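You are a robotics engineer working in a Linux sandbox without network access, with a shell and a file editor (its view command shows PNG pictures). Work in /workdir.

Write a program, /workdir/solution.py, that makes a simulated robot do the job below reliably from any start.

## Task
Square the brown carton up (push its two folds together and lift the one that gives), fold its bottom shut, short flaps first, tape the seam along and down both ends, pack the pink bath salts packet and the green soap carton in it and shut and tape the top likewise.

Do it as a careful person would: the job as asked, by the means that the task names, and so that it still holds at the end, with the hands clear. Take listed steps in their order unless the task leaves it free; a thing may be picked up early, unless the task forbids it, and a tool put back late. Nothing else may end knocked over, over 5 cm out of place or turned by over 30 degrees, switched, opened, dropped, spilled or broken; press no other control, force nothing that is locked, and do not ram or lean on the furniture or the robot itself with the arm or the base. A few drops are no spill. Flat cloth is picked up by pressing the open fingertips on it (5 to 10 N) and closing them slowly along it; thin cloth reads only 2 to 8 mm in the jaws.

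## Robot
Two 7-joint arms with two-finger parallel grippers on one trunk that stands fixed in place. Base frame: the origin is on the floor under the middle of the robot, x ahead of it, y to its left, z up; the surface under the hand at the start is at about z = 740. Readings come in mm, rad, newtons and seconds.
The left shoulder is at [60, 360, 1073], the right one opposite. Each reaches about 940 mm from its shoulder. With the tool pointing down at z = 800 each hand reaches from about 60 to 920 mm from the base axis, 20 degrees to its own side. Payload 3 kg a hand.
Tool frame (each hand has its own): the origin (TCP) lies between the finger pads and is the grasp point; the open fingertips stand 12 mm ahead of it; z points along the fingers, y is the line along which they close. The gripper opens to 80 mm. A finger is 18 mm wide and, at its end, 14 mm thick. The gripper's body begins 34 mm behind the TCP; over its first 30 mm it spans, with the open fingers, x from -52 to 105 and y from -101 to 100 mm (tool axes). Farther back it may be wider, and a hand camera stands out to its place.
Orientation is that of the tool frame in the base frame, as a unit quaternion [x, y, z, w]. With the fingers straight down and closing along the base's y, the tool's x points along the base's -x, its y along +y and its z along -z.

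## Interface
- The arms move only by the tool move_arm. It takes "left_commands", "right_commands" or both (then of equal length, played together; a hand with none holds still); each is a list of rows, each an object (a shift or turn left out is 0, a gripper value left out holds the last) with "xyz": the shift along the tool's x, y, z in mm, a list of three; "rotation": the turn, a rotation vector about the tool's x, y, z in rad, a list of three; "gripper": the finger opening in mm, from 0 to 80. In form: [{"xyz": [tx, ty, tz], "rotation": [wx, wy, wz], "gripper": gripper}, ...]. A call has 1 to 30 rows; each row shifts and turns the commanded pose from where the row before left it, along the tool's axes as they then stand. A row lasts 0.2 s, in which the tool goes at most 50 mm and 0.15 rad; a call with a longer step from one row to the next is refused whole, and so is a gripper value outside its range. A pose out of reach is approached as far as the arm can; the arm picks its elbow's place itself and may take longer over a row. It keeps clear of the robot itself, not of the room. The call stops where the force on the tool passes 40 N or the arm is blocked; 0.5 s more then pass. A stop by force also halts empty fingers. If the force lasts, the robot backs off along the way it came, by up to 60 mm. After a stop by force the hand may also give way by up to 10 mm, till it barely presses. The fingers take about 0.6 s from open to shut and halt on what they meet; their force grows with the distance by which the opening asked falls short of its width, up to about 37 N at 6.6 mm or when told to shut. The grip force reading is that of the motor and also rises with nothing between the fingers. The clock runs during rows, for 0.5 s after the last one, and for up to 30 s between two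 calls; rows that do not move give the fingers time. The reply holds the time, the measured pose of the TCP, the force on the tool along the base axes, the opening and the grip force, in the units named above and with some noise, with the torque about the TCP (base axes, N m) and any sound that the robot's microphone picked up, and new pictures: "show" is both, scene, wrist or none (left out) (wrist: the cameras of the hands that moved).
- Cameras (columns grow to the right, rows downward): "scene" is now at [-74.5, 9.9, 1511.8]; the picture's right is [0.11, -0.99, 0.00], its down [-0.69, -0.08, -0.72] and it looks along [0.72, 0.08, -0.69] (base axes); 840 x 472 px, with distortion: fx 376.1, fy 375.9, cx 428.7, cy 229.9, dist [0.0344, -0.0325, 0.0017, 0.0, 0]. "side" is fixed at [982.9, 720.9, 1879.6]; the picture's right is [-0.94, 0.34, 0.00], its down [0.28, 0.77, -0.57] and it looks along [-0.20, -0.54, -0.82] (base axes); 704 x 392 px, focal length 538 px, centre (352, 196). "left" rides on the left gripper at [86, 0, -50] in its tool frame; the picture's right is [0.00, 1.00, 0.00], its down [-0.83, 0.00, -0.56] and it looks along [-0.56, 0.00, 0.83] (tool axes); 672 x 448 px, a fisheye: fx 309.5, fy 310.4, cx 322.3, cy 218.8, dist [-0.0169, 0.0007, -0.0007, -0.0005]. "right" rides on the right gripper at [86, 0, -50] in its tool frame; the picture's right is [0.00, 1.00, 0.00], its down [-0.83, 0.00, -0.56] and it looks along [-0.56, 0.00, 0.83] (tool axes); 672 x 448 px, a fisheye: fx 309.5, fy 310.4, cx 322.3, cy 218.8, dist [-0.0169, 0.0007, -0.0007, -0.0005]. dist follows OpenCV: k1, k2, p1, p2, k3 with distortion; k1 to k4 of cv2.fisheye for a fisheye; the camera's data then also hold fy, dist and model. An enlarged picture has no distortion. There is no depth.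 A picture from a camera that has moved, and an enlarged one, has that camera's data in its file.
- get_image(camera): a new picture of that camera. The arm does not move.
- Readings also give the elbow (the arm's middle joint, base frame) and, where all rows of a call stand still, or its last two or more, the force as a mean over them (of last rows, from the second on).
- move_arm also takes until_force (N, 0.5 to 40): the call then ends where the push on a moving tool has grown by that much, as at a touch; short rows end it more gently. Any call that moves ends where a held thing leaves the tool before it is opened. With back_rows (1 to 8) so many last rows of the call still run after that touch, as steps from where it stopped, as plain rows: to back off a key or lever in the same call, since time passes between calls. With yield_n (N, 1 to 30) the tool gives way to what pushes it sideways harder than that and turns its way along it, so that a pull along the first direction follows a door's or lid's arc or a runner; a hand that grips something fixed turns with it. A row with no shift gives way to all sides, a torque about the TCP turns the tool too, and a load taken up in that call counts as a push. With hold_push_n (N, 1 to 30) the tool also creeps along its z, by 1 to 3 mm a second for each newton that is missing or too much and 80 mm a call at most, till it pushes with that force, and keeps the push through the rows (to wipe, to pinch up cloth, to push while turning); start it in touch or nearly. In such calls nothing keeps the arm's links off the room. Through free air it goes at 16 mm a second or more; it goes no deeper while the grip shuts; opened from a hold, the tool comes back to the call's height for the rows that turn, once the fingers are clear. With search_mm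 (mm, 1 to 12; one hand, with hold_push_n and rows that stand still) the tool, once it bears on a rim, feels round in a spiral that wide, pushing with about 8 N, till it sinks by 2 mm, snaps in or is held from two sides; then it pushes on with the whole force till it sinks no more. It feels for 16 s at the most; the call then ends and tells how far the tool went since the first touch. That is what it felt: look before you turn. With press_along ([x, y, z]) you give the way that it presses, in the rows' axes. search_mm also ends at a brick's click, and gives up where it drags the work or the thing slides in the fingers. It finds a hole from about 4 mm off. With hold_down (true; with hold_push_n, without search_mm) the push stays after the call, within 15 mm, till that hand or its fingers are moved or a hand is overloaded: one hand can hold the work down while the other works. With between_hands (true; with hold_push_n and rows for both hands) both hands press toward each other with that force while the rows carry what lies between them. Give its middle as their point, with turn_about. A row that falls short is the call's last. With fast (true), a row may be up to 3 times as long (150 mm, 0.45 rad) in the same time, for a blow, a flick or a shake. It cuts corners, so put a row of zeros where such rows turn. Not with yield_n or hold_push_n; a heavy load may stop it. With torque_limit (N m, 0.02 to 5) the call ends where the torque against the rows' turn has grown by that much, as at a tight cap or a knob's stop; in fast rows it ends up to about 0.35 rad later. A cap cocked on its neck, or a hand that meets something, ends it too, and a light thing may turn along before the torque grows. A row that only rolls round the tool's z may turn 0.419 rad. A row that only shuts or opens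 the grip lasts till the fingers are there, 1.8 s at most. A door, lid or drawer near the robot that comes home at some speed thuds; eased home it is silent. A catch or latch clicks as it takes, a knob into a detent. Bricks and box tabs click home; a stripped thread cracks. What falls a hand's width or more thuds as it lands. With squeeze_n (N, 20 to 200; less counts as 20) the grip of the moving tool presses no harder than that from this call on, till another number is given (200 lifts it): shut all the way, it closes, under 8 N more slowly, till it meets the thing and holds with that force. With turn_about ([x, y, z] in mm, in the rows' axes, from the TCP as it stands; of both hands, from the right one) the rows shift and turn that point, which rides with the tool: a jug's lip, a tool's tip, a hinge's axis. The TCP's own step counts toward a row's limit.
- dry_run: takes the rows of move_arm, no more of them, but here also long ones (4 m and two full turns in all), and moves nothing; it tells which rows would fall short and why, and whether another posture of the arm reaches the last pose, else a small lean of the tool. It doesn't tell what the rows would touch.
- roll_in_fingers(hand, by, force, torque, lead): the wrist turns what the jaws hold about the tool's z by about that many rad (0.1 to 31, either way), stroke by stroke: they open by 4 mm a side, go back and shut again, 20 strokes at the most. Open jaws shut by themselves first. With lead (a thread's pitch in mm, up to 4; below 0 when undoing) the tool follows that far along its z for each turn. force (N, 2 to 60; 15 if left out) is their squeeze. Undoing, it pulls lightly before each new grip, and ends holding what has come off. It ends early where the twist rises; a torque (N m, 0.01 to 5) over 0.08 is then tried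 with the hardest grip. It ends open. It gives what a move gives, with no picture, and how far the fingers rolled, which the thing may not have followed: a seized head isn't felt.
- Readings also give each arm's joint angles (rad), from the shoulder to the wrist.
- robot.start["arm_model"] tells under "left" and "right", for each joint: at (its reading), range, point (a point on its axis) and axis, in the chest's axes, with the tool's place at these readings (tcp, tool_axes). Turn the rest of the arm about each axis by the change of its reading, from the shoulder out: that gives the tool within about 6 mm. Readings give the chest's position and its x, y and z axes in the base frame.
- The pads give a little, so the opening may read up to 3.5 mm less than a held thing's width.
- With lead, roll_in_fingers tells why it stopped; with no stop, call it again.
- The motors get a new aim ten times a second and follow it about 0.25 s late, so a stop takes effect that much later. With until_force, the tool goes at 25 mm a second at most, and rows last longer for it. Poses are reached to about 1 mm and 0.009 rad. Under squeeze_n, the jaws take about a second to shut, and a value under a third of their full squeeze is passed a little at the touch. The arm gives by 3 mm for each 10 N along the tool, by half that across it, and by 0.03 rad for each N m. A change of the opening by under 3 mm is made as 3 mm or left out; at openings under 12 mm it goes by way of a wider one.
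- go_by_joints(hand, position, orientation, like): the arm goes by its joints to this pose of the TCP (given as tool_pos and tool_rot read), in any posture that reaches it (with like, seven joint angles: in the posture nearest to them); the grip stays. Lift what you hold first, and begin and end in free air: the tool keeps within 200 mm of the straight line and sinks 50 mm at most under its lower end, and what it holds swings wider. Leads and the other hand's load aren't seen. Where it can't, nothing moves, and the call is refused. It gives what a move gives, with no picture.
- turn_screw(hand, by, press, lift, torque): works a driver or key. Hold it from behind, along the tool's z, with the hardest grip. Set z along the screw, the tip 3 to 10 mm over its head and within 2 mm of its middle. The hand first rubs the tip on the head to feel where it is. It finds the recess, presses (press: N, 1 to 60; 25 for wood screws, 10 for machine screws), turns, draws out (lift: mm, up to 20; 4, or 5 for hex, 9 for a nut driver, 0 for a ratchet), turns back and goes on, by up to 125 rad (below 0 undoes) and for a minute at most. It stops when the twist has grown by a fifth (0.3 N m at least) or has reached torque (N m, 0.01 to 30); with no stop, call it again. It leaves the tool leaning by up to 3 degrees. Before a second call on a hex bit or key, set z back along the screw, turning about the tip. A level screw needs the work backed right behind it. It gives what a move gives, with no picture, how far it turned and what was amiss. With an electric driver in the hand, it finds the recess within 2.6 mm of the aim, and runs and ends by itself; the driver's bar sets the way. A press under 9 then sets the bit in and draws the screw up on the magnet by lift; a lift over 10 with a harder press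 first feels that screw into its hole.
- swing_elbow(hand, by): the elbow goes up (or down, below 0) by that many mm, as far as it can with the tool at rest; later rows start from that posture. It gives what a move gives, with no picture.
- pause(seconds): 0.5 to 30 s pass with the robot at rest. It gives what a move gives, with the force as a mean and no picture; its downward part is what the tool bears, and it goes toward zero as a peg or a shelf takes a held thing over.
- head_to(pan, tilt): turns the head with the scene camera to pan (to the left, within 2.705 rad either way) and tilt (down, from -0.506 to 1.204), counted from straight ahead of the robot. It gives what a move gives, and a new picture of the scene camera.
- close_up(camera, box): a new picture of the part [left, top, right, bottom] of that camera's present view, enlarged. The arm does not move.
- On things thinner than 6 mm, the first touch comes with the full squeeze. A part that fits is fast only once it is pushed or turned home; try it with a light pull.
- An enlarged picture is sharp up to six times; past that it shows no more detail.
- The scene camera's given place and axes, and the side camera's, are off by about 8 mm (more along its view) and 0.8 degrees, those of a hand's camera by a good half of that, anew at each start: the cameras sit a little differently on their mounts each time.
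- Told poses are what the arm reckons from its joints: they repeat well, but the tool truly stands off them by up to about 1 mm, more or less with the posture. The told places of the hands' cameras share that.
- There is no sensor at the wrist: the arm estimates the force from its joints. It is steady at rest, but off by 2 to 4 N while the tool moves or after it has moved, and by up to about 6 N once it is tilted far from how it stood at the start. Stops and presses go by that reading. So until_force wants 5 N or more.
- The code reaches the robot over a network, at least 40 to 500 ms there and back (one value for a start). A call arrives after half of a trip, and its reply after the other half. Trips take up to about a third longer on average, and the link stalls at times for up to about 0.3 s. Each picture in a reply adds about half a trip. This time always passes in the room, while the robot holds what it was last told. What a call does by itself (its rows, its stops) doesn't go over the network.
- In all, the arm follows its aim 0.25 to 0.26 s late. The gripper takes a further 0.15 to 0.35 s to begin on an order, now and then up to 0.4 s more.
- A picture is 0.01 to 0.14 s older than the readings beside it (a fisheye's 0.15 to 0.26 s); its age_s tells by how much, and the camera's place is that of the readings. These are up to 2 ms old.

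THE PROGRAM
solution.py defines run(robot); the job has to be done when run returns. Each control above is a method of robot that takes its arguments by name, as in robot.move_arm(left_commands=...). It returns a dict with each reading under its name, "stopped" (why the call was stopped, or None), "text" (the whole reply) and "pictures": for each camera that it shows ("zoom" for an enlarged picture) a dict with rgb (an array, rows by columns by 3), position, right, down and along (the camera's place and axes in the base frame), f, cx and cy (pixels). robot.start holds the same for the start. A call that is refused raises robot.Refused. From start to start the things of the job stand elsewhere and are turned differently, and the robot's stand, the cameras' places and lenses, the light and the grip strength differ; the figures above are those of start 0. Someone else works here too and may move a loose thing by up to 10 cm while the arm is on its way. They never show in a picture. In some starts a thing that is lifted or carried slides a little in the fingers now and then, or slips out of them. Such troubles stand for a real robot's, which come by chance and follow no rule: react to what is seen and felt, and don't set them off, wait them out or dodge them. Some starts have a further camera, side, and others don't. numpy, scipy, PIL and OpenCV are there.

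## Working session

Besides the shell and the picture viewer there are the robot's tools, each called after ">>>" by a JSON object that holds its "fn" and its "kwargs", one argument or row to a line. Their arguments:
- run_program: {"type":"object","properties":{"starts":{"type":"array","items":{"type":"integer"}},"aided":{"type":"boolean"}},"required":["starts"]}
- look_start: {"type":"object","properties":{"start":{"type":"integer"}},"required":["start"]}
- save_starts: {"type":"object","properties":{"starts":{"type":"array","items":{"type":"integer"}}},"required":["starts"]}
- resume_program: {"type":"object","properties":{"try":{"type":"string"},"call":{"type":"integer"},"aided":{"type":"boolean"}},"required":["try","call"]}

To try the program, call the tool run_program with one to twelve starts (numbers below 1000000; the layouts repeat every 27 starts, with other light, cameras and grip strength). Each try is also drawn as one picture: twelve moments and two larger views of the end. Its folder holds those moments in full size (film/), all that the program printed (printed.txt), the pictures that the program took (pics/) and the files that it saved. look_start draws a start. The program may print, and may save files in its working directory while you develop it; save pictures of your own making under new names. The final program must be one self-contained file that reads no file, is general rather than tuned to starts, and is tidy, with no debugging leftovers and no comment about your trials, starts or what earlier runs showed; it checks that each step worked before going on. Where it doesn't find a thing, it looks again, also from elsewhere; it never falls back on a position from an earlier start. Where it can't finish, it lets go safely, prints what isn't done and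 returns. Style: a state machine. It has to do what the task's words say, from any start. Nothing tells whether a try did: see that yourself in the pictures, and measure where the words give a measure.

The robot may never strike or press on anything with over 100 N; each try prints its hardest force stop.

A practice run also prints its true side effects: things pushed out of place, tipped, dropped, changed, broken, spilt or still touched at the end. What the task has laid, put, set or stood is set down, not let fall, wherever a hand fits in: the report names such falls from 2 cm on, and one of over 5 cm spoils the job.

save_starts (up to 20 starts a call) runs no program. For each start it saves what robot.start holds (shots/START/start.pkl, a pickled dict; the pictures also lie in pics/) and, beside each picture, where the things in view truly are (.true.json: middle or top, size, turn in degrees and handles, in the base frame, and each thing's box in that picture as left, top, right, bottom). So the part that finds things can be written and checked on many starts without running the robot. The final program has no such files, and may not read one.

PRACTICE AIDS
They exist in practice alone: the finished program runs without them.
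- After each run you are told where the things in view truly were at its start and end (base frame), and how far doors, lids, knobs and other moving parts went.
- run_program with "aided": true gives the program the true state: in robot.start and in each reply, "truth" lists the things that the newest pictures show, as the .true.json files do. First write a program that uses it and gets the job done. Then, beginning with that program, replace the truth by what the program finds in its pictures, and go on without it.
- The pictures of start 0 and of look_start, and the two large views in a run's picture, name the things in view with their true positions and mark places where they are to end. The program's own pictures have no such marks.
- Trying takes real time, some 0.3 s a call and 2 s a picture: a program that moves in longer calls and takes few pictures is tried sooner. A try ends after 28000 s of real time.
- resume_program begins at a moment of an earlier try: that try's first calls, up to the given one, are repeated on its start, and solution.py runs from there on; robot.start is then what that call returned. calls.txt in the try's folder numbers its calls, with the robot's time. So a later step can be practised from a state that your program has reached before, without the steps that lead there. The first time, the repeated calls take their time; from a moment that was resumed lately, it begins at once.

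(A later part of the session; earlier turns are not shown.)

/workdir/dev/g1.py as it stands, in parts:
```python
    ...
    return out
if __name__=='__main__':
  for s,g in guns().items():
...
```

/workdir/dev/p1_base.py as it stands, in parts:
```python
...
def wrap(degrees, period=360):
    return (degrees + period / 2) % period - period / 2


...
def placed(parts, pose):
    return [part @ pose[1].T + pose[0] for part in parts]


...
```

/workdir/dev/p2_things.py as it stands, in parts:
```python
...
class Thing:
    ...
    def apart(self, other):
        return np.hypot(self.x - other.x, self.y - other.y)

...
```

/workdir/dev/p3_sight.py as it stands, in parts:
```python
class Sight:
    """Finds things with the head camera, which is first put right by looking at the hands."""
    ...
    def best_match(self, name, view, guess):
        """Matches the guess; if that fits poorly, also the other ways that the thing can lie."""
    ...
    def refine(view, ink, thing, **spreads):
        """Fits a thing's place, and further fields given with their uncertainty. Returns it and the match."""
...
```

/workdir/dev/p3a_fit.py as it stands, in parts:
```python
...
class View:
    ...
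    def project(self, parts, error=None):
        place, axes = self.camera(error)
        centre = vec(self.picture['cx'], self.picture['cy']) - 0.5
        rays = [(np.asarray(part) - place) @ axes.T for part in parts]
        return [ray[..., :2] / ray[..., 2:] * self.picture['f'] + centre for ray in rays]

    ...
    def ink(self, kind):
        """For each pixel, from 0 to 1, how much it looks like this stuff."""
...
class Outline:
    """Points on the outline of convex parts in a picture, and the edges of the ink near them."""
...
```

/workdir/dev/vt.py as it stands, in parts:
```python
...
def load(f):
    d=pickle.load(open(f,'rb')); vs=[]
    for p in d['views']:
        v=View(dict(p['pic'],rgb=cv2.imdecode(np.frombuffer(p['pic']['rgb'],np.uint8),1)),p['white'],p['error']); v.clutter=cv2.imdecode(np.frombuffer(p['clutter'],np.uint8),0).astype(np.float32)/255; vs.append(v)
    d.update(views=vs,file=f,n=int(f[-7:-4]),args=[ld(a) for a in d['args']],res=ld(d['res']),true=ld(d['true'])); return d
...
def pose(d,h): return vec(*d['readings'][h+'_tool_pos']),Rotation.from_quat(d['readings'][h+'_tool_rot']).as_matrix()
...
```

```bash
cd /workdir/dev; sed -n 421,811p p4_job.py; cat build.py dbg.py vt.py x14.py
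```

```text
    def move_gun(self, goal):
        """Does the next thing that it takes to have the gun lie at a place, on its plate."""
        gun = self.gun
        turn = np.clip(wrap(goal.yaw - gun.yaw), -60, 60)
        stops = [replace(gun, x=gun.x + (goal.x - gun.x) * f, y=gun.y + (goal.y - gun.y) * f, yaw=gun.yaw + turn * f ** 2)
                 for f in np.linspace(0, 1, 7)]
        holds = [(camera, tilt, back) for tilt, back in ((0, 0), (12, 25), (0, 90), (12, 90), (22, 90)) for camera in (-1, 1)]
        if gun.lie == 'on edge':        # drawn sideways, it tips over
            self.drag_gun(gun.across * np.copysign(70, gun.across @ (goal.at() - gun.at())), 0)
        elif gun.lie == 'plate up' and (way := self.way_to_hold([gun], [(1, 0, GUN_TAIL), (-1, 0, GUN_TAIL)])):
            self.turn_gun_over(way[0])
        elif way := self.way_to_hold(stops, holds):
            self.slide_gun(stops, way)
        else:
            self.drag_gun((goal.at() - gun.at()) * min(1, 120 / max(1, gun.apart(goal))), 70)
        self.arms.park('right')

    def slide_gun(self, stops, way):
        self.grip_handle(self.on_handle(self.gun, *way))
        self.arms.go(right=[shifted(self.on_handle(stop, *way), Z * 2) for stop in stops], step=15, turn=0.08, rest=1, loaded=True)
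        self.gun = stops[-1]
        self.release_handle()

    def drag_gun(self, shift, opening):
        """Draws the gun along with the fingertips pressed on its roll."""
        gun = self.gun
        roll = gun.parts()[1]
        top = vec(*roll.mean(axis=0)[:2], roll[:, 2].max() + FINGERTIP)
        cameras = sorted(range(-180, 180, 20), key=lambda camera: abs(sin(camera)))
        poses = [(top, frame(-Z, heading(gun.yaw + camera))) for camera in cameras]
        pose = next((pose for pose in poses if self.is_clear(pose, opening) and self.within_reach('right', pose)
                     and self.within_reach('right', shifted(pose, shift))), None)
        if not pose:
            raise Trouble('there is no way to take the gun')
        self.drag('right', pose, shifted(pose, shift), opening)
        self.gun = replace(gun, x=gun.x + shift[0], y=gun.y + shift[1])

    def turn_gun_over(self, camera):
        """Lifts the gun by its tail, so that it hangs, and lays it down on its plate."""
        arms, length = self.arms, 290
        spot = Gun(min(self.gun_spot.x, max(640, self.room.near + 70)), self.gun_spot.y, -25)

        def laying(rise):
            pose = self.on_handle(spot, -camera, rise * 0.6, GUN_TAIL)
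            return shifted(pose, (spot.along * (1 - cos(rise)) + Z * sin(rise)) * length)

        pose = self.on_handle(self.gun, camera, 0, GUN_TAIL)
        self.grip_handle(pose, squeeze=20)
        arms.go(right=[shifted(pose, self.gun.along * ahead + Z * up) for ahead, up in ((20, 120), (20, length + 35))], step=15, loaded=True)
        arms.swing(FROM_ABOVE, right=shifted(laying(70), Z * 55), step=20, turn=0.1, rest=2)
        arms.go(right=[laying(rise) for rise in range(70, -1, -10)], step=12, rest=1)
        self.gun = spot
        self.release_handle()

    def take_gun(self):
        """Takes the gun by its handle. If it lies awkwardly, it is first moved to a handy place."""
        self.gun = self.sight.find('gun', self.gun)
        if self.gun.lie != 'plate down' or not self.way_to_hold([self.gun], [(-1, 0, 0)]):
            self.move_gun(self.gun_spot)
            return 'take_gun'
        pose = self.on_handle(self.gun)
        self.grip_handle(pose)
        self.gun_hold = within(pose, self.gun.pose)
        self.arms.go(right=shifted(pose, Z * 50), step=8, loaded=True)
        return 'tape_far_end'

    def gun_and_hand(self):
        return placed(self.gun.shape, self.gun_hold) + hand_parts(22)

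    def wielding(self, run, height, dip, aside=0):
        """The hand's pose that has the roller this far from the carton's middle toward the robot
        and over its lid, the gun's nose dipped."""
        box, (origin, axes) = self.carton, self.gun_hold
        nose, up = box.along * cos(dip) - Z * sin(dip), box.along * sin(dip) + Z * cos(dip)
        return touching(box.at(-run, aside, box.lid + height),
                        np.column_stack([nose, up, np.cross(nose, up)]) @ axes.T, origin + axes @ GUN_ROLLER)

    def beside_carton(self, run):
        return self.wielding(run, TABLE + 60 - self.carton.lid, 70, -210)

    def holding_shut(self, height):
        """The left hand's pose with a fingertip on each long flap, at this height over the lid."""
        box = self.carton
        return touching(box.at(-25, 0, box.lid + height), pitched(box.along, 76, camera_up=False), vec(6, 0, FINGERTIP))

    def holding_down(self, height):
        """The left hand's pose on the lid's far half, out of the right arm's way."""
        box = self.carton
        return touching(box.at(45, 12, box.lid + height), pitched(heading(box.yaw - 75), 50), vec(-7, 0, 11))

    def roller_place(self):
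        """Where the roller is: toward the robot from the carton's middle, aside, and over the lid."""
        box, roller = self.carton, placed(placed([GUN_ROLLER], self.gun_hold), self.arms.pose('right'))[0]
        return (roller - box.at(z=box.lid)) @ rot(Z, box.yaw) * (-1, 1, 1)

    def hold_shut(self):
        """Presses the long flaps down. The fingers close as the flaps do, so as not to drag the carton."""
        arms, box = self.arms, self.carton
        arms.swing(FROM_ABOVE, left=self.holding_shut(130), opening=80)
        arms.go(left=self.holding_shut(66))
        arms.go(left=self.holding_shut(44), step=8)
        arms.go(left=self.holding_shut(4), step=8, opening=(76, 52), loaded=True)
        arms.go(left=self.holding_shut(-7), step=6, rest=1, loaded=True)
        self.glimpse()
        if self.carton.is_at(box, 8, 3):        # the full view was the better one
            self.carton = self.carton.moved(box)

    def glimpse(self):
        """Looks, past the hands, where the carton now stands with its flaps shut."""
        left, right = map(self.arms.pose, HANDS)
        hidden = placed(hand_parts(self.arms.opening('left')), left) + placed(self.gun_and_hand(), right)
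        self.carton = self.sight.glimpse(replace(self.carton, long=(90, 90), short=(90, 90)), hidden)

    def tape_far_end(self):
        """Holds the long flaps shut, and runs the roller up the far end and on to the lid."""
        arms, gun, wall, grasped = self.arms, self.wielding, END + ROLLER_RADIUS, self.gun_hold
        arms.swing(FROM_SIDE, self.gun_and_hand(), right=self.beside_carton(-50), step=20, turn=0.09, rest=2)
        origin, axes = self.gun_hold = self.sight.in_hand('right', 'gun', self.gun, grasped, (5, 4, 4))
        slide, tilt = within(grasped, self.gun_hold)
        if np.linalg.norm(slide) > 14 or Rotation.from_matrix(tilt).magnitude() > np.radians(6):
            raise Trouble('the gun has slid in the fingers')
        box = self.check((self.carton.lie,))
        if not box.is_at(self.ahead_spot, 40, 12) or min(box.long) < self.FOLDED:
            raise Trouble('the carton is not ready for taping')
        self.hold_shut()
        arms.go(right=[gun(-wall - 22, -62, 90, -125), gun(-wall - 20, -62, 90)], step=25, rest=1)
        # The tape needs a firm press, which pries the jaws apart. A weak grip is twisted further, so that it wedges;
        # the gun then sinks a little in it.
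        twist = np.clip(1.3 * (28 - arms.readings['right_grip_force']), 0, 14)
        pressing = [(place, rot(self.carton.across, twist) @ turn) for place, turn in (gun(20 - wall, h, 90) for h in (-62, -5))]
        arms.go(right=[gun(20 - wall, -62, 90), pressing[0]], step=5, turn=0.05, rest=2)
        arms.go(right=[pressing[1], gun(14 - wall, 5, 90), gun(10 - wall, 21 + twist, 90), gun(-96, 21 + twist, 90)],
                step=5, turn=0.05, loaded=True)
        for height in np.arange(11 + twist, 0, -3):
            arms.go(right=gun(-96, height, 90), step=4, rest=1, loaded=True)
            if self.roller_place()[2] > height + 1.5:      # the lid bears the roller, and so tells where it is
                self.gun_hold = origin + axes[:, 0] * (self.roller_place()[2] - ROLLER_RADIUS), axes
                return 'tape_seam'
        raise Trouble('the roller does not meet the lid')

    def tape_seam(self):
        """Runs the roller along the seam; the left hand gives way and takes hold again behind it."""
        arms, gun, box = self.arms, self.wielding, self.carton
        arms.go(right=[gun(-96, 9, 90), gun(-65, 9, 90)], step=5, rest=1, loaded=True)
        arms.go(left=[shifted(self.holding_shut(65), -box.along * 35),
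                      shifted(self.holding_shut(120), box.across * 200 - box.along * 40)])
        arms.go(right=gun(-20, 9, 90), step=10, rest=1, loaded=True)
        self.glimpse()
        arms.go(right=[gun(40, 7.5, 45), gun(85, 5, 5)], step=10, turn=0.1, rest=1, loaded=True)
        arms.swing(FROM_ABOVE, left=self.holding_down(55), opening=40)
        arms.go(left=self.holding_down(15))
        arms.go(left=self.holding_down(-8), step=5, rest=1)
        return 'tape_near_end'

    def tape_near_end(self):
        """Runs the roller down the near end. That nudges the carton, and so tells where its wall is."""
        arms, gun, wall = self.arms, self.wielding, END + ROLLER_RADIUS
        arms.go(right=[gun(wall + 6, 5, 5), gun(wall + 6, -9, 5)], step=6, loaded=True)
        arms.go(right=[gun(wall - 5, -9, 5), gun(wall - 7, -40, 8), gun(wall - 9, -66, 15)], step=4, rest=1, loaded=True)
        self.carton = self.carton.moved(Thing(*self.carton.at(wall - self.roller_place()[0])[:2], self.carton.yaw))
        return 'cut_tape'

    def cut_tape(self):
        """Tips the gun up until its blade meets the wall."""
        arms, gun, wall = self.arms, self.wielding, END + ROLLER_RADIUS
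        cutting = END + BLADE @ vec(cos(56), sin(56))
        arms.go(right=[gun(wall + 5, -66, 18), gun(wall + 5, -57, 40), gun(cutting + 8, -57, 56)], step=12, turn=0.1, loaded=True)
        arms.go(right=gun(cutting - 5, -57, 56), step=3, rest=2, loaded=True)
        arms.go(right=gun(cutting + 20, -52, 56), step=12, loaded=True)
        arms.go(right=[gun(cutting + 20, -5, 75, -20), gun(cutting + 15, 0, 80, -130), self.beside_carton(-50)], step=30)
        arms.go(left=[self.holding_down(40), shifted(self.holding_down(110), (self.carton.across - self.carton.along) * 100)])
        return 'return_gun'

    def return_gun(self):
        arms, lying = self.arms, self.on_handle(self.gun_spot)
        arms.swing(FROM_ABOVE, self.gun_and_hand(), right=shifted(lying, Z * 50), step=20, turn=0.09, rest=2)
        arms.lower('right', lying, 60)
        self.gun = self.gun_spot
        self.release_handle()
        arms.park()
        return 'check_tape'

    def check_tape(self):
        """Measures the tape along the seam and down both ends."""
        box = self.check((self.carton.lie,))
        self.gun = self.sight.find('gun', self.gun)
        if box.lie not in self.sealed and min(box.long) > 70:
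            near, seam, far = self.sight.tape(box)
            print(f'tape: {seam:.0f} mm along the seam, {near:.0f} and {far:.0f} mm down the ends')
            if seam > LENGTH - 10 and min(near, far) >= self.SHORTEST_LEG:
                self.sealed.add(box.lie)
        if box.lie not in self.sealed:
            return 'take_gun' if box.is_at(self.ahead_spot, 25, 7) and min(box.long) >= self.FOLDED else 'fold_long'
        return 'turn_over' if box.lie == 'down' else 'tidy_up'

    def tidy_up(self):
        """Sees that the gun lies where it was found."""
        self.gun = self.sight.find('gun', self.gun)
        if self.gun_is_home():
            return None
        self.move_gun(self.gun_home)
        return 'tidy_up'

    def gun_is_home(self):
        return self.gun_hold is None and self.gun.is_at(self.gun_home, 25, 12) and self.gun.lie == 'plate down'

    # ---- packing

    def turn_over(self):
        """Takes the carton by its long walls and turns it the right way up."""
        arms, box = self.arms, self.carton
        spot = Thing(max(self.room.near + 130, self.across_spot.x), self.ahead_spot.y, box.yaw)
        below_middle = 20

        def holding(where, z, roll, pitch, gap):
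            edge = -6 if roll < -90 else 6      # the tip's edge that it rocks on when pitched
            point = where.at(z=z) + rot(where.across, roll) @ Z * edge
            return {h: touching(point - inward * (SIDE + gap),
                                rot(np.cross(Z, inward), pitch) @ rot(where.across, roll) @ frame(inward, Z),
                                vec(edge, 0, FINGERTIP))
                    for h, inward in (('left', -where.across), ('right', where.across))}

        start = box.crease - HEIGHT / 2 - below_middle
        goal = replace(box, lie='up').crease - HEIGHT / 2 + below_middle + 1
        high = TABLE + 185
        arms.swing(FROM_SIDE, **holding(box, start + 200, -135, 0, 80), opening=70)
        arms.follow([holding(box, start + 120, -180, 0, 50), holding(box, start, -180, 13, 25)])
        arms.go(**holding(box, start, -180, 13, -4.5), step=6, rest=2)
        arms.follow([holding(box, start + 25, -180, 13, -4.5), holding(box, high, -180, 0, -4.5)], step=15, loaded=True)
        arms.follow([holding(Thing(box.x + (spot.x - box.x) * f, box.y + (spot.y - box.y) * f, box.yaw), high, -180 + 180 * f, 0, -4.5)
                     for f in np.linspace(0, 1, 7)[1:]], step=20, loaded=True)
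        arms.follow([holding(spot, goal + 40, 0, 13, -4.5), holding(spot, goal, 0, 13, -4)], step=12, rest=1, loaded=True)
        arms.go(**holding(spot, goal, 0, 13, 25), step=8, loaded=True)
        arms.go(**holding(spot, goal + 220, 0, 30, 90))
        arms.park()
        self.carton = Carton(spot.x, spot.y, spot.yaw, 'up')
        return 'open_long'

    def open_long(self):
        """Spreads the long flaps, to let the hand in."""
        box = self.bring(self.ahead_spot if self.carton.apart(self.ahead_spot) > 90 else replace(self.carton, yaw=AHEAD))
        self.spread(-box.across, WIDTH / 2, FLAP, 55)
        if max(self.look(long=(-27, -27)).long) > -15:
            raise Trouble('a long flap did not stay spread')
        return 'open_short'

    def open_short(self):
        box = self.bring(self.across_spot)
        self.spread(box.along, LENGTH / 2, FLAP - BOARD, 28)
        if max(self.look(short=(-10, -10)).short) > 5:
            raise Trouble('a short flap did not stay spread')
        return 'pack'

    def pack(self):
        """Lays the pink packet on the bottom and the green one on it."""
        if not self.packets:
            return 'fold_short'
        arms, name = self.arms, next(iter(self.packets))
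        self.bring(self.across_spot)
        packet = self.find_packet(name)
        grasp = self.packing_grasp(name)
        if not grasp:
            self.make_room(name)
            return 'pack'
        self.pick(name, grasp)
        hold = self.sight.in_hand('left', name, packet, self.packet_hold, (8, 1.5, 2))
< truncated lines 267-346 >
...arried = None
        if not arms.held['right']:
            self.gun_hold = None
        if self.carried:
            arms.raise_hands(max(0, TABLE + 220 - arms.pose('left')[0][2]), 'left')
            self.put_aside()
        self.draw_back('left')
        if self.gun_hold:
            self.free_gun()
            self.return_gun()
        self.draw_back('right')

    def draw_back(self, hand):
        arms = self.arms
        if not arms.is_parked(hand):
            arms.grip(hand, min(80, arms.opening(hand) + 20))
            place, axes = pose = backed(arms.pose(hand), 40)
            arms.go(**{hand: [pose, (vec(*place[:2], max(place[2], 1060)), axes)]}, step=25)
        arms.park(hand)

    def free_gun(self):
        """Takes the gun off the carton's ends, and up."""
        pose, (run, aside, height) = self.arms.pose('right'), self.roller_place()
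        if abs(aside) < SIDE + 30 and abs(run) > END - 10:
            pose = shifted(pose, -self.carton.along * np.sign(run) * 20)
        self.arms.go(right=[pose, shifted(pose, Z * max(0, 70 - height))], step=20)

    def set_down_here(self, hand):
        place, axes = self.arms.pose(hand)
        if self.arms.held[hand]:
            self.arms.lower(hand, (vec(*place[:2], TABLE + 20), axes), np.inf)
        self.draw_back(hand)

    def give_up(self):
        setting_down = [partial(self.set_down_here, hand) for hand in HANDS]
        for action in (self.let_go, *setting_down, *([self.tidy_up, *setting_down] if self.gun else [])):
            try:
                action()
            except (Trouble, ValueError, cv2.error) as trouble:
                print(f'letting go: {trouble}')
        steps = {'squaring the carton': self.carton and self.carton.lie in ('down', 'up'),
                 'shutting and taping the bottom': 'down' in self.sealed,
                 **{f'packing the {name} packet': name in self.packed for name in PACKETS},
                 'shutting and taping the top': 'up' in self.sealed,
                 'putting the tape gun back': self.gun is None or self.gun_is_home()}
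        print('Not done: ' + ', '.join(step for step, done in steps.items() if not done) + '.')
#!/usr/bin/env python3
# build.py [dev|final] [v=state,state] [r=RUN:CALL] [stop=state] [x=extra.py]
import sys,base64,glob,py_compile
mode=sys.argv[1]; o=dict(a.split('=') for a in sys.argv[2:]); R=lambda f:open('/workdir/dev/'+f).read()
s=R('p1_base.py')+R('p2_things.py')+R('p3a_fit.py')+R('p3_sight.py')+R('p4_job.py')
if mode=='final': s+='\n\ndef run(robot):\n    Job(robot).run()\n'
else:
    s+=R('dbg.py')+(R(o['x']) if 'x' in o else ''); res=None
    if 'r' in o:
        run,c=o['r'].split(':'); res=base64.b64encode(open(glob.glob(f'/workdir/runs/{run}*/**/state_{int(c):03d}.pkl',recursive=True)[0],'rb').read()).decode()
    s+=f"\nVERBOSE.update({o.get('v','').split(',')!r})\ndef run(robot): dev_run(robot,{res!r},{o.get('stop')!r})\n"
open('/workdir/solution.py','w').write(s); py_compile.compile('/workdir/solution.py',doraise=True)


# ---- dev hooks
import pickle,base64,time,zlib
np.set_printoptions(precision=1,suppress=True,linewidth=200)
TRUTH={}; N=[0,0]; ARMS=[None]; JOB=[None]; PICS=[]; LOG=open('log.txt','w'); VERBOSE=set(); STATE=['']; AIDED=[False]
def log(*a): print('  ',*a,file=LOG,flush=True)
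def f0(v): return ','.join('%.0f'%x for x in v)
def fmt(c):
    s='%.0f,%.0f y%.1f'%(c.x,c.y,c.yaw)
    return s+(' %s c%.0f L%s S%s'%(c.lie,c.corner,f0(c.long),f0(c.short)) if isinstance(c,Carton) else ' '+f0(c.size) if isinstance(c,Packet) else (' %s %.0f'%(c.lie,c.pitch))*(c.lie!='plate down'))
def true_carton(e):
    T={n[13:]:t for n,t in TRUTH.items() if n.startswith('brown carton')}
    new=lambda n:n in T and T[n]['n']==N[1]
    if not new(''): return None
    t=T['']; c=vec(*t['centre']); yaw=e.yaw+wrap(t['yaw']-e.yaw,180)
    corner=next((T[n]['now'] if n!='back wall' else 180-T[n]['now'] for n in('left wall','right wall','back wall') if new(n)),90)
    if e.lie=='flat': c=c+heading(t['yaw'])*75; return replace(e,x=c[0],y=c[1],yaw=t['yaw'])
    if e.lie=='lying': c=c+heading(t['yaw'])*75*cos(corner); return replace(e,x=c[0],y=c[1],yaw=yaw,corner=corner)
    o=next((n for n in('back wall','left wall','right wall','inside') if new(n)),None); w=heading(yaw+90)
    if o is None: return None
    w=w*np.sign((vec(*T[o].get('centre',T[o].get('top')))-c)@w)
    ex=heading(t['yaw']); c=c+w*76.75+ex*75*cos(corner); r=replace(e,x=c[0],y=c[1],yaw=yaw,corner=corner)
    L,S=[-99,-99],[-99,-99]
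    for n in('front','back','left','right'):
        k=n+(' bottom flap' if e.lie=='down' else ' top flap')
        if new(k):
            d=vec(*T[k]['centre'])-r.at()
            if n in('front','back'): L[int(d@r.across>0)]=T[k]['now']
            else: S[int(d@r.along>0)]=T[k]['now']
    return replace(r,long=tuple(L),short=tuple(S))
def note(r):
    if r.get('pictures') and 'zoom' not in r['pictures'] and r.get('truth'):
        N[1]+=1; AIDED[0]=True
        for t in r['truth']: TRUTH[t['name']]=dict(t,n=N[1])
_call=Arms.call
def call(self,control,**a):
    r=_call(self,control,**a); N[0]+=1; note(r)
    if control=='go_by_joints': log('rejoint',a['hand'])
    if control=='move_arm':
        F=lambda h:vec(*self.readings[h+'_force']); big=max(np.linalg.norm(F(h)) for h in HANDS)
        if STATE[0] in VERBOSE or big>22 or r['stopped']:
            line=['#%d'%N[0],*[f"{h[0].upper()}{f0(self.pose(h)[0])} F{f0(F(h))} o{self.opening(h):.0f}" for h in HANDS if h+'_commands' in a],(r['stopped'] or '')[:95]]
            if not(STATE[0] in VERBOSE and AIDED[0] and JOB[0].carton): log(*line)
        if STATE[0] in VERBOSE and AIDED[0] and JOB[0].carton:
            note(_call(self,'get_image',camera='scene')); N[0]+=1; t=TRUTH['brown carton']; b=JOB[0].carton; g=TRUTH.get('red tape gun'); ro=''
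            if JOB[0].gun_hold: ro='roller %s'%JOB[0].roller_place()+' Fr '+f0(F('right')@rot(Z,b.yaw))
            log(*line,'| box',f0(t['centre']),t['yaw'],'' if t['n']==N[1] else 'old',ro)
        for l in r['text'].split('\n'):
            if 'out of reach' in l or 'sound' in l.lower() or 'clear of' in l: log('#%d'%N[0],l[:170])
    return r
Arms.call=call
def pack_view(v): return dict(pic=dict(v.picture,rgb=cv2.imencode('.png',np.ascontiguousarray(v.picture['rgb']))[1].tobytes()),error=v.error,clutter=cv2.imencode('.png',(v.clutter*255).astype(np.uint8))[1].tobytes(),white=v.white)
_vi=View.__init__
def vi(s,picture,white,*a):
    _vi(s,picture,white,*a); s.white=white
    if not np.isscalar(white): PICS.append(s)
View.__init__=vi
_wo=View.without
def wo(s,parts):
    v=_wo(s,parts)
    if s in PICS and not getattr(s,'done',0): v.done=1; PICS[PICS.index(s)]=v
    return v
View.without=wo
old=lambda d:{('lie' if k=='plate_up' else k):(('plate up' if x else 'plate down') if k=='plate_up' else x) for k,x in d.items()}
ld=lambda v:globals()[v[1]](**old(v[2])) if isinstance(v,tuple) and len(v)==3 and isinstance(v[0],str) and v[0]=='@' else {k:ld(x) for k,x in v.items()} if isinstance(v,dict) else v
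sv=lambda v:('@',type(v).__name__,vars(v)) if hasattr(v,'__dataclass_fields__') else {k:sv(x) for k,x in v.items()} if isinstance(v,dict) else v
def keep(kind,args,res,true=None):
    pickle.dump(dict(kind=kind,args=[sv(a) for a in args],res=sv(res),true=sv(true),views=[pack_view(v) for v in PICS],readings={k:v for k,v in ARMS[0].readings.items() if k not in('pictures','truth','text')}),open('look_%03d.pkl'%N[0],'wb')); PICS.clear()
Q=[]; _fit=fit
def fit(*a,**k):
    r=_fit(*a,**k); Q.append(r[1]); return r
def hook(name):
    fn=getattr(Sight,name)
    def w(s,*a,**k):
        Q.clear(); r=None
        try:
            r=fn(s,*a,**k); return r
        finally:
            true=None; q='q%.2f'%max(Q) if Q else ''
            if r is None and name!='calibrate': log(name,'FAILED',str(a[:1])[:12],q)
            elif name in('find','glimpse'):
                nm=a[0] if name=='find' else 'carton'; d=''
                if AIDED[0] and name=='glimpse' or AIDED[0] and TRUE[0]:
                    s.arms.call('get_image',camera='scene')
                    t=next((t for n,t in TRUTH.items() if n.startswith({'gun':'red'}.get(nm,nm)) and t['n']==N[1]),None)
                    true=true_carton(r) if nm=='carton' else t and replace(r,x=t['centre'][0],y=t['centre'][1],yaw=t['yaw'])
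                    if true: d='| d %.1f,%.1f,%.1f'%(r.x-true.x,r.y-true.y,wrap(r.yaw-true.yaw,180))+(' '+fmt(true).split(' ',3)[-1] if nm=='carton' and r.lie!='flat' else '')
                log('#%d'%N[0],name,nm,fmt(r),q,'views%d'%len(PICS) if len(PICS)>1 else '',d)
            elif name=='in_hand': log('#%d'%N[0],name,a[1],r[0]-a[3][0],np.degrees(Rotation.from_matrix(r[1]@a[3][1].T).as_rotvec()[1]).round(1),q)
            elif name=='calibrate': log(name,s.error,q)
            else: log('#%d'%N[0],name,r)
            keep(name,a,r,true)
    setattr(Sight,name,w)
TRUE=[True]; STOPR=[False]
for n_ in('find','glimpse','in_hand','calibrate','survey','lies_inside','tape'): hook(n_)
def snap(name,parts=None,margin=60):
    j=JOB[0]; v=j.sight.view(parts or j.carton.parts(),margin); cv2.imwrite('snap_%s.png'%name,np.ascontiguousarray(v.picture['rgb'][...,::-1])); PICS.clear()
def dev_run(robot,resume=None,stop=None):
    if resume:
        d=pickle.loads(zlib.decompress(base64.b64decode(resume))); robot.start.update({k:v for k,v in d['start'].items() if k not in robot.start})
    job=Job(robot); ARMS[0]=job.arms; JOB[0]=job; note(robot.start); state='survey'
    if resume:
        vars(job).update(ld(d['job'])); vars(job.sight).update(ld(d['sight'])); state={'tape':'tape_far_end'}.get(d['state'],d['state']); N[0]=d['n']
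        job.arms.call('pause',seconds=0.5); job.sight.pan=None; job.sight.turn_head(Sight.PAN)
    def wrapstate(name):
        fn=getattr(job,name)
        def w():
            if name==stop or (stop and name=="recover" and STOPR[0]): return None
            STATE[0]=name; print('%s #%d t%.0f'%(name,N[0],job.arms.readings['time']),file=LOG,flush=True)
            open('state_%03d.pkl'%N[0],'wb').write(zlib.compress(pickle.dumps(dict(state=name,n=N[0],job=sv({k:v for k,v in vars(job).items() if k not in('arms','sight') and not callable(v)}),sight=sv({k:v for k,v in vars(job.sight).items() if k not in('arms','head')}),
                start={k:robot.start[k] for k in('arm_model','chest position','chest axes')}))))
            try: return fn()
            except Trouble as t:
                import traceback; print('TROUBLE',t,'#%d'%N[0],[f'{f.name}:{f.lineno}' for f in traceback.extract_tb(t.__traceback__)[1:4]],file=LOG,flush=True); raise
        setattr(job,name,w)
    for n in 'survey clear_space place_flat square stand_up fold_short fold_long take_gun tape_far_end tape_seam tape_near_end cut_tape return_gun turn_over open_long open_short pack repack check_tape tidy_up flip_gun recover'.split():
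        if hasattr(job,n): wrapstate(n)
    job.run(state); print('END #%d t%.0f'%(N[0],job.arms.readings['time']),file=LOG,flush=True)
# offline vision helpers
import pickle,glob,json,numpy as np,cv2,os,zlib
G={}
for f in ('p1_base.py','p2_things.py','p3a_fit.py','p3_sight.py'): exec(open('/workdir/dev/'+f).read(),G)
globals().update({k:v for k,v in G.items() if not k.startswith('__')})
np.set_printoptions(precision=2,suppress=True,linewidth=200)
old=lambda d:{('lie' if k=='plate_up' else k):(('plate up' if x else 'plate down') if k=='plate_up' else x) for k,x in d.items()}
ld=lambda v:G[v[1]](**old(v[2])) if isinstance(v,tuple) and len(v)==3 and isinstance(v[0],str) and v[0]=='@' else {k:ld(x) for k,x in v.items()} if isinstance(v,dict) else v
def load(f):
    d=pickle.load(open(f,'rb')); vs=[]
    for p in d['views']:
        v=View(dict(p['pic'],rgb=cv2.imdecode(np.frombuffer(p['pic']['rgb'],np.uint8),1)),p['white'],p['error']); v.clutter=cv2.imdecode(np.frombuffer(p['clutter'],np.uint8),0).astype(np.float32)/255; vs.append(v)
    d.update(views=vs,file=f,n=int(f[-7:-4]),args=[ld(a) for a in d['args']],res=ld(d['res']),true=ld(d['true'])); return d
def look(run,n): return load(glob.glob(f'/workdir/runs/{run}*/look_{n:03d}.pkl')[0])
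def looks(run,ok=lambda d:True):
    for f in sorted(glob.glob(f'/workdir/runs/{run}*/look_*.pkl')):
        d=pickle.load(open(f,'rb')); d.update(file=f,n=int(f[-7:-4]),args=[ld(a) for a in d['args']],res=ld(d['res']),true=ld(d['true']))
        if ok(d): yield load(f)
def state(run,n): return ld(pickle.loads(zlib.decompress(open(glob.glob(f'/workdir/runs/{run}*/state_{n:03d}.pkl')[0],'rb').read())))
def pose(d,h): return vec(*d['readings'][h+'_tool_pos']),Rotation.from_quat(d['readings'][h+'_tool_rot']).as_matrix()
def bgr(v): return np.ascontiguousarray(v.picture['rgb'][...,::-1])
def overlay(view,parts,label='',ink=None):
    im=bgr(view) if ink is None else cv2.cvtColor((ink*255).astype(np.uint8),8)
    o=Outline(view.project(parts),np.zeros(im.shape[:2],np.float32),view.clutter,3)
    for p in o.points(view.project(parts))[o.seen]: cv2.circle(im,tuple(int(round(v*8)) for v in p),4,(255,255,0),-1,cv2.LINE_AA,3)
    cv2.putText(im,label,(3,im.shape[0]-8),0,0.8,(0,0,255),2); return im
def sheet(ims,out,cols,w):
    ims=[cv2.resize(i,(w,int(i.shape[0]*w/i.shape[1])),interpolation=cv2.INTER_AREA) for i in ims]; rows=[]
    for i in range(0,len(ims),cols):
        r=ims[i:i+cols]; h=max(x.shape[0] for x in r); rows.append(np.hstack([np.pad(x,((0,h-x.shape[0]),(0,0),(0,0))) for x in r]+[np.zeros((h,w,3),np.uint8)]*(cols-len(r))))
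    cv2.imwrite(out,np.vstack(rows))
def arm_models():
    S=pickle.load(open('/workdir/shots/0/start.pkl','rb')); return {h:Kinematics(S['arm_model'][h],np.array(S['chest position']),np.eye(3)) for h in HANDS}

PLAN=[1.0,0.9,0.8,0.7,0.6,0.95,0.85,0.75,0.5,1.0]; _c2=Arms.call; _sw=Arms.swing; ARM=[False]
def sw(self,posture,load=(),**k):
    ARM[0]=bool(PLAN) and STATE[0]=='tape_far_end' and len(load)>0
    try: return _sw(self,posture,load,**k)
    finally: ARM[0]=False
def c2(self,control,**a):
    if ARM[0] and control=='move_arm':
        ARM[0]=False; rows=a['right_commands']; f=PLAN.pop(0); k=int((len(rows)-2)*f)
        rows=[dict(r) for r in rows[:k]]; rows[-3]['gripper']=50
        _c2(self,control,right_commands=rows); log('DROP',f,len(rows),f0(self.pose('right')[0]))
        _c2(self,'move_arm',right_commands=[{'gripper':0}]); self.aims,self.held={},dict.fromkeys(HANDS,0); raise Slip('dropped by hook')
    return _c2(self,control,**a)
Arms.swing=sw; Arms.call=c2
_ct=Job.check_tape; NF=[0]
def ct(self):
    try: return _ct(self)
    except Trouble:
        snap('lost%d'%N[0],margin=300); NF[0]+=1
        if NF[0]>=2: return None
        raise
Job.check_tape=ct
_run=Job.run
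def rn(self,state):
    for _ in range(150):
        try: state=getattr(self,state)()
        except Trouble as t:
            if state!='recover': self.failed=state
            state='recover'
        if not state: return
Job.run=rn
```

```bash
cd /workdir/dev; sed -n 686,768p p4_job.py; diff ../dev_bak_077/p3a_fit.py p3a_fit.py; ls ../runs | tail -30
```

```text
        hold = self.sight.in_hand('left', name, packet, self.packet_hold, (8, 1.5, 2))
        if np.linalg.norm(hold[0] - self.packet_hold[0]) > 8:
            raise Trouble(f'the {name} packet is not held by its middle')
        box = self.check(('up',))
        spot = Thing(*box.at(0, 13)[:2], box.yaw + 90)
        flip = min((0, 180), key=lambda f: self.carrying(spot, TABLE, f)[1][:, 0] @ box.across)
        bottom, above = self.packing_height(), box.crease + FLAP + 15
        arms.raise_hands(above - TABLE - 20, 'left')
        arms.swing(FROM_ABOVE, left=self.carrying(spot, above, flip), step=30, rest=1)
        arms.go(left=self.carrying(spot, bottom + 100, flip), step=20)
        arms.lower('left', self.carrying(spot, bottom, flip), 16)
        arms.grip('left', packet.size[1] + 14)
        arms.go(left=self.carrying(spot, above, flip), step=20)
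        self.carried = None
        arms.park('left')
        if not self.sight.lies_inside(name, box):
            raise Trouble(f'the {name} packet is not seen in the carton')
        self.packed[name] = self.packets.pop(name)
        return 'pack'

    def packing_height(self):
        return TABLE + BOARD + sum(packed.size[2] for packed in self.packed.values()) + (2 if self.packed else 7)

    def repack(self):
        """Draws a packet that has fallen into the carton to the middle, takes it up and sets it down."""
        arms, box, name = self.arms, self.carton, next(iter(self.packets))
        pose = (box.at(0, 13, self.packing_height() + PACKETS[name][2] - 6),
                frame(-Z, -box.across) @ rot(Y, self.PACKING_TILT))
        packet = self.packed[name] = self.packets.pop(name)
        print(f'The {name} packet has fallen into the carton.')
        arms.swing(FROM_ABOVE, left=shifted(pose, Z * 180), opening=80)
        arms.go(left=shifted(pose, Z * 100), step=20)
        for _ in range(3):
            arms.lower('left', pose, 60)
            if arms.pose('left')[0][2] < pose[0][2] + 5:
                break
            arms.go(left=arms.pose('left'), rest=3, hold_push_n=7)      # a fingertip stands on the packet
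            arms.go(left=arms.pose('left'), rest=5, hold_push_n=7, opening=15)
            arms.raise_hands(15, 'left')
            arms.grip('left', 80)
        width = arms.grip('left', 0, squeeze=20)
        self.packed[name] = min(packet.lies(), key=lambda lie: abs(lie.size[1] - width))
        if abs(self.packed[name].size[1] - width) > 8:
            raise Trouble(f'the {name} packet cannot be taken up in the carton')
        arms.go(left=shifted(pose, Z * 30), step=10, rest=1)
        arms.lower('left', pose, 12)
        arms.grip('left', width + 14)
        arms.go(left=shifted(pose, Z * 180), step=20)
        arms.park('left')
        return 'pack'

    def make_room(self, name):
        """Moves a packet that cannot be packed from where it lies, and if need be the carton first."""
        if not self.fetch(name):
            self.bring(replace(self.across_spot, y=self.across_spot.y - 100))
            if not self.fetch(name):
                raise Trouble(f'there is no way to take the {name} packet')

    # ---- trouble

    def recover(self):
        """Lets go, and takes the job up again from what is then seen."""
        self.let_go()
        if self.failed == 'survey':
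            return 'survey'
        box = self.look()
        if box.lie == 'flat':
            return 'clear_space'
        if box.lie == 'lying':
            return 'stand_up' if abs(box.corner - 90) <= 12 else 'square'
        if self.failed == 'pack' and self.sight.lies_inside(next(iter(self.packets)), box):
            return 'repack'
        return {'stand_up': 'fold_short', 'repack': 'pack', 'fold_long': 'fold_short' if max(box.long) < 30 else 'fold_long',
                **dict.fromkeys(('take_gun', 'tape_far_end', 'tape_seam', 'tape_near_end', 'cut_tape', 'return_gun'), 'check_tape'),
                'turn_over': 'turn_over' if box.lie == 'down' else 'open_long'}.get(self.failed, self.failed)

    def let_go(self):
        """Puts down what the hands still hold, and takes them out of the way."""
        arms = self.arms
        if not arms.held['left']:
            self.carried = None
        if not arms.held['right']:
            self.gun_hold = None
117,118c117,118
<         outside = sample(draw(parts, ink.shape) + clutter, beyond).max(axis=1) < 0.3
<         self.seen = outside & np.all((points > 3) & (points < np.array(ink.shape[::-1]) - 4), axis=1)
---
>         self.outer, plain = (sample(mask, beyond).max(axis=1) < 0.3 for mask in (draw(parts, ink.shape), clutter))
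>         self.seen = self.outer & plain & np.all((points > 3) & (points < np.array(ink.shape[::-1]) - 4), axis=1)
141c141
<     Returns the numbers, and the share of the outlines that then lies on an edge.
---
>     Returns the numbers, and the share of the outlines that then lies on an edge; a sliver of them does not count as all.
159c159
<     return numbers, hits.sum() / max(1, sum(o.seen.sum() for o in outlines))
---
>     return numbers, hits.sum() / max(1, sum(max(o.seen.sum(), 0.35 * o.outer.sum()) for o in outlines))
077_start60
077_start67
077_start68
077_start69
077_start70
077_start71
077_start72
077_start73
077_start74
077_start75
077_start76
078_start72
079_start72
080_start72
081_start67
082_start72
083_start77
083_start78
083_start79
083_start80
083_start81
083_start82
083_start83
083_start84
083_start85
083_start86
083_start87
083_start88
084_start78
085_start78
```

```bash
cd /workdir/dev; cat > reg1.py <<'EOF'
from vt import *
import sys, time
from multiprocessing import Pool
def job(f):
    d=load(f); s=Sight(None); out=None
    run=f.split('/')[3]
    try:
        if d['kind']=='find' and d['res'] is not None and len(d['views'])==1 and len(d['args'])==2:
            name,thing=d['args']; t=time.process_time()
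            found,m=s.best_match(name,d['views'][0],thing); r=d['res']
            return ('find',name,run,d['n'],m,found.apart(r),abs(wrap(found.yaw-r.yaw,180)),getattr(found,'lie',None),getattr(r,'lie',None),time.process_time()-t)
        if d['kind']=='glimpse':
            v=d['views'][-1]; found,m=s.refine(v,v.ink('carton'),d['args'][0]); r=d['res']
            return ('glimpse','carton',run,d['n'],m,found.apart(r),abs(wrap(found.yaw-r.yaw,180)),None,None,0)
        if d['kind']=='in_hand' and d['res'] is not None:
            hand,name,thing,hold,spread=d['args']; v=d['views'][-1]; p=pose(d,hand)
            parts=placed(placed(thing.shape,d['res']),p)
            o=Outline(v.project(parts),v.ink(name),v.clutter,3)
            hits=((abs(o.found)<2.5)&(o.weights>0.3)).sum()
            return ('in_hand',name,run,d['n'],hits/max(o.seen.sum(),0.35*o.outer.sum()),o.seen.sum()/o.outer.sum(),0,None,None,0)
    except Exception as e:
        return ('err',repr(e),run,d['n'],0,0,0,None,None,0)
if __name__=='__main__':
    cv2.setNumThreads(1)
    fs=sorted(glob.glob(f'/workdir/runs/{sys.argv[1]}*/look_*.pkl'))
    with Pool(os.cpu_count()) as p: R=[r for r in p.map(job,fs,4) if r]
    pickle.dump(R,open('/tmp/reg1.pkl','wb'))
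    for k in sorted({r[:2] for r in R}):
        rs=[r for r in R if r[:2]==k]; q=np.array([r[4] for r in rs])
        print(k,len(rs),'q min %.2f p10 %.2f med %.2f'%(q.min(),np.percentile(q,10),np.median(q)),'d max %.2f min %.2f'%(max(r[5] for r in rs),min(r[5] for r in rs)),'yaw max %.1f'%max(r[6] for r in rs),'liechg',sum(r[7]!=r[8] for r in rs),'t max %.1f'%max(r[9] for r in rs))
    for r in R:
        if r[7]!=r[8] or (r[0]!='in_hand' and r[5]>3): print(r)
EOF
nproc; time OMP_NUM_THREADS=1 python3 reg1.py 083 | head -40
```

```text
2
('find', 'carton') 330 q min 0.77 p10 0.83 med 0.95 d max 0.05 min 0.00 yaw max 0.0 liechg 0 t max 4.1
('find', 'green') 50 q min 0.72 p10 0.73 med 0.84 d max 0.00 min 0.00 yaw max 0.0 liechg 0 t max 0.2
('find', 'gun') 69 q min 0.85 p10 0.86 med 0.91 d max 0.00 min 0.00 yaw max 0.0 liechg 0 t max 0.8
('find', 'pink') 40 q min 0.74 p10 0.94 med 1.00 d max 0.00 min 0.00 yaw max 0.0 liechg 0 t max 0.2
('glimpse', 'carton') 49 q min 0.72 p10 0.77 med 0.86 d max 0.02 min 0.00 yaw max 0.0 liechg 0 t max 0.0
('in_hand', 'green') 12 q min 0.70 p10 0.73 med 0.88 d max 0.43 min 0.34 yaw max 0.0 liechg 0 t max 0.0
('in_hand', 'gun') 25 q min 0.57 p10 0.58 med 0.69 d max 0.89 min 0.68 yaw max 0.0 liechg 0 t max 0.0
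('in_hand', 'pink') 12 q min 0.84 p10 0.97 med 1.00 d max 0.47 min 0.40 yaw max 0.0 liechg 0 t max 0.0
real	1m31.860s
user	2m56.643s
sys	0m4.364s
```

```bash
cd /workdir/runs; head -c 3500 085_start78/log.txt; ls 085_start78 | head -60 | tr '\n' ' '; head -5 085_start78/calls.txt; wc -l 085_start78/calls.txt
```

```text
take_gun #125 t234
   #127 find gun 737,-569 y24.6 q0.90  
tape_far_end #132 t246
   DROP 1.0 14 665,-466,902
TROUBLE dropped by hook #134 ['tape_far_end:1457', 'sw:1854', 'swing:277']
recover #134 t251
   #139 find carton 659,-110 y-18.7 down c87 L45,43 S85,85 q0.84  | d 4.8,-1.9,0.3 c90 L-99,-99 S-99,-99
check_tape #139 t258
   #141 find carton 659,-110 y-18.7 down c87 L45,43 S85,85 q0.82  | d 4.9,-1.9,0.3 c90 L-99,-99 S-99,-99
   #143 find gun 704,-466 y-19.7 q0.87  
take_gun #143 t258
   #145 find gun 704,-466 y-19.7 q0.88  
tape_far_end #150 t278
   DROP 0.9 22 619,-335,980
TROUBLE dropped by hook #152 ['tape_far_end:1457', 'sw:1854', 'swing:277']
recover #152 t285
   rejoint right
   #158 find carton 672,-89 y-12.0 down c87 L45,42 S85,85 q0.92  | d 5.3,-2.0,0.0 c90 L-99,-99 S-99,-99
check_tape #158 t294
   #160 find carton 672,-89 y-12.0 down c87 L45,42 S85,85 q0.92  | d 5.1,-1.9,-0.0 c90 L-99,-99 S-99,-99
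   #164 find gun 858,-154 y134.7 q0.67 views3 
fold_long #164 t294
   #166 find carton 672,-89 y-12.0 down c87 L45,42 S85,85 q0.92  | d 5.1,-2.0,-0.0 c90 L-99,-99 S-99,-99
   #175 find carton 656,-111 y-18.9 down c87 L44,41 S85,85 q0.83  | d 4.4,-2.5,0.1 c90 L-99,-99 S-99,-99
   #184 find carton 657,-110 y-18.4 down c87 L46,46 S85,84 q0.91  | d 4.2,-1.9,0.6 c90 L-99,-99 S-99,-99
take_gun #184 t345
   find FAILED ('gun',) q0.48
TROUBLE the gun was not found #203 ['take_gun:1397', 'w:1808', 'find:787']
recover #203 t370
   #206 find carton 657,-110 y-18.4 down c87 L46,46 S85,84 q0.92  | d 4.1,-1.9,0.6 c90 L-99,-99 S-99,-99
check_tape #206 t373
   #208 find carton 657,-110 y-18.4 down c87 L46,46 S85,83 q0.92  | d 4.1,-1.9,0.6 c90 L-99,-99 S-99,-99
   find FAILED ('gun',) q0.50
TROUBLE the gun was not found #228 ['ct:1866', 'check_tape:1526', 'w:1808']
recover #228 t399
   #231 find carton 657,-110 y-18.4 down c87 L46,46 S85,83 q0.91  | d 4.1,-2.1,0.6 c90 L-99,-99 S-99,-99
check_tape #231 t401
   #233 find carton 657,-111 y-18.4 down c87 L46,46 S85,83 q0.92  | d 4.1,-2.1,0.6 c90 L-99,-99 S-99,-99
   find FAILED ('gun',) q0.46
END #253 t428
calls.txt film film.png log.txt look_127.pkl look_139.pkl look_141.pkl look_143.pkl look_145.pkl look_158.pkl look_160.pkl look_164.pkl look_166.pkl look_175.pkl look_184.pkl look_203.pkl look_206.pkl look_208.pkl look_227.pkl look_231.pkl look_233.pkl look_252.pkl pics printed.txt snap_lost227.png snap_lost252.png solution.py state_125.pkl state_132.pkl state_134.pkl state_139.pkl state_143.pkl state_150.pkl state_152.pkl state_158.pkl state_164.pkl state_184.pkl state_203.pkl state_206.pkl state_228.pkl state_231.pkl 1 3.5 s move_arm
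2 5.1 s go_by_joints
3 6.3 s head_to
4 10.9 s move_arm
5 11.0 s close_up
253 085_start78/calls.txt
```

```bash
cd /workdir/dev; ./build.py dev r=085_start78:158 stop=tape_seam
```

```text
(no output)
```

>>> {"fn": "resume_program", "kwargs": {
  "try": "085_start78",
  "call": 158,
  "aided": true
}}

```text
start 78: the program ran to its end; ended at 554 s after 215 calls; force stops 0; side effects: none; picture: runs/086_start78/film.png
truly, at the start (base frame, mm): brown carton middle [652.0, -198.0, 742.0], turned -76.0 degrees; pink bath salts packet middle [656.0, 150.0, 761.0], turned -25.0 degrees; brown carton inside top [609.0, -208.0, 818.0], turned -76.0 degrees; green soap carton middle [696.0, -9.0, 756.0], turned -17.0 degrees; brown carton front bottom flap middle [566.0, -219.0, 742.0], turned to 0.0 degrees (shut 90.0, open 0.0); brown carton left bottom flap middle [563.0, -188.0, 748.0], turned to 0.0 degrees (shut 90.0, open 0.0); brown carton back bottom flap middle [601.0, -364.0, 751.0], turned to 0.0 degrees (shut 90.0, open 0.0); brown carton left wall middle [645.0, -168.0, 748.0], turned to 2.0 degrees (shut 90.0, open 0.0); brown carton back wall middle [688.0, -343.0, 751.0], turned to 178.0 degrees (shut 90.0, open 0.0); brown carton left top flap middle [728.0, -148.0, 748.0], turned to 0.0 degrees (shut 90.0, open 0.0); brown carton front top flap middle [739.0, -177.0, 742.0], turned to 0.0 degrees (shut 90.0, open 0.0); brown carton back top flap middle [774.0, -323.0, 751.0], turned to 0.0 degrees (shut 90.0, open 0.0); red tape gun middle [736.0, -569.0, 769.0], turned 25.0 degrees
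truly, at the end (base frame, mm): brown carton middle [626.0, -176.0, 866.0], turned -19.0 degrees; pink bath salts packet middle [687.0, 209.0, 761.0], turned -1.0 degrees; brown carton inside top [651.0, -104.0, 911.0], turned -19.0 degrees; green soap carton middle [542.0, 209.0, 756.0], turned 0.0 degrees
truly, parts that move: brown carton front bottom flap turns from 90 (shut) to 0 (open) degrees: 0 at the start, 0 to 85.9 on the way, 46.4 at the end; brown carton left bottom flap turns from 90 (shut) to 0 (open) degrees: 0 at the start, 0 to 91.7 on the way, 91.5 at the end; brown carton back bottom flap turns from 90 (shut) to 0 (open) degrees: 0 at the start, 0 to 87.6 on the way, 48.3 at the end; brown carton left wall turns from 90 (shut) to 0 (open) degrees: 2 at the start, 2 to 88.3 on the way, 87.4 at the end; brown carton back wall turns from 90 (shut) to 0 (open) degrees: 178 at the start, 91.7 to 178 on the way, 92.6 at the end; brown carton left top flap turns from 90 (shut) to 0 (open) degrees: 0 at the start, 0 to 0 on the way, 0 at the end; brown carton front top flap turns from 90 (shut) to 0 (open) degrees: 0 at the start, -5.1 to 3.5 on the way, 0.4 at the end; brown carton back top flap turns from 90 (shut) to 0 (open) degrees: 0 at the start, -1 to 7.4 on the way, 0.9 at the end
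take_gun: there is no way to take the gun
take_gun: there is no way to take the gun
take_gun: there is no way to take the gun
take_gun: there is no way to take the gun
take_gun: there is no way to take the gun
take_gun: there is no way to take the gun
take_gun: there is no way to take the gun
take_gun: there is no way to take the gun
take_gun: there is no way to take the gun
take_gun: there is no way to take the gun
take_gun: there is no way to take the gun
take_gun: there is no way to take the gun
take_gun: there is no way to take the gun
take_gun: there is no way to take the gun
take_gun: there is no way to take the gun
take_gun: there is no way to take the gun
letting go: there is no way to take the gun
Not done: shutting and taping the bottom, packing the pink packet, packing the green packet, shutting and taping the top, putting the tape gun back.
```

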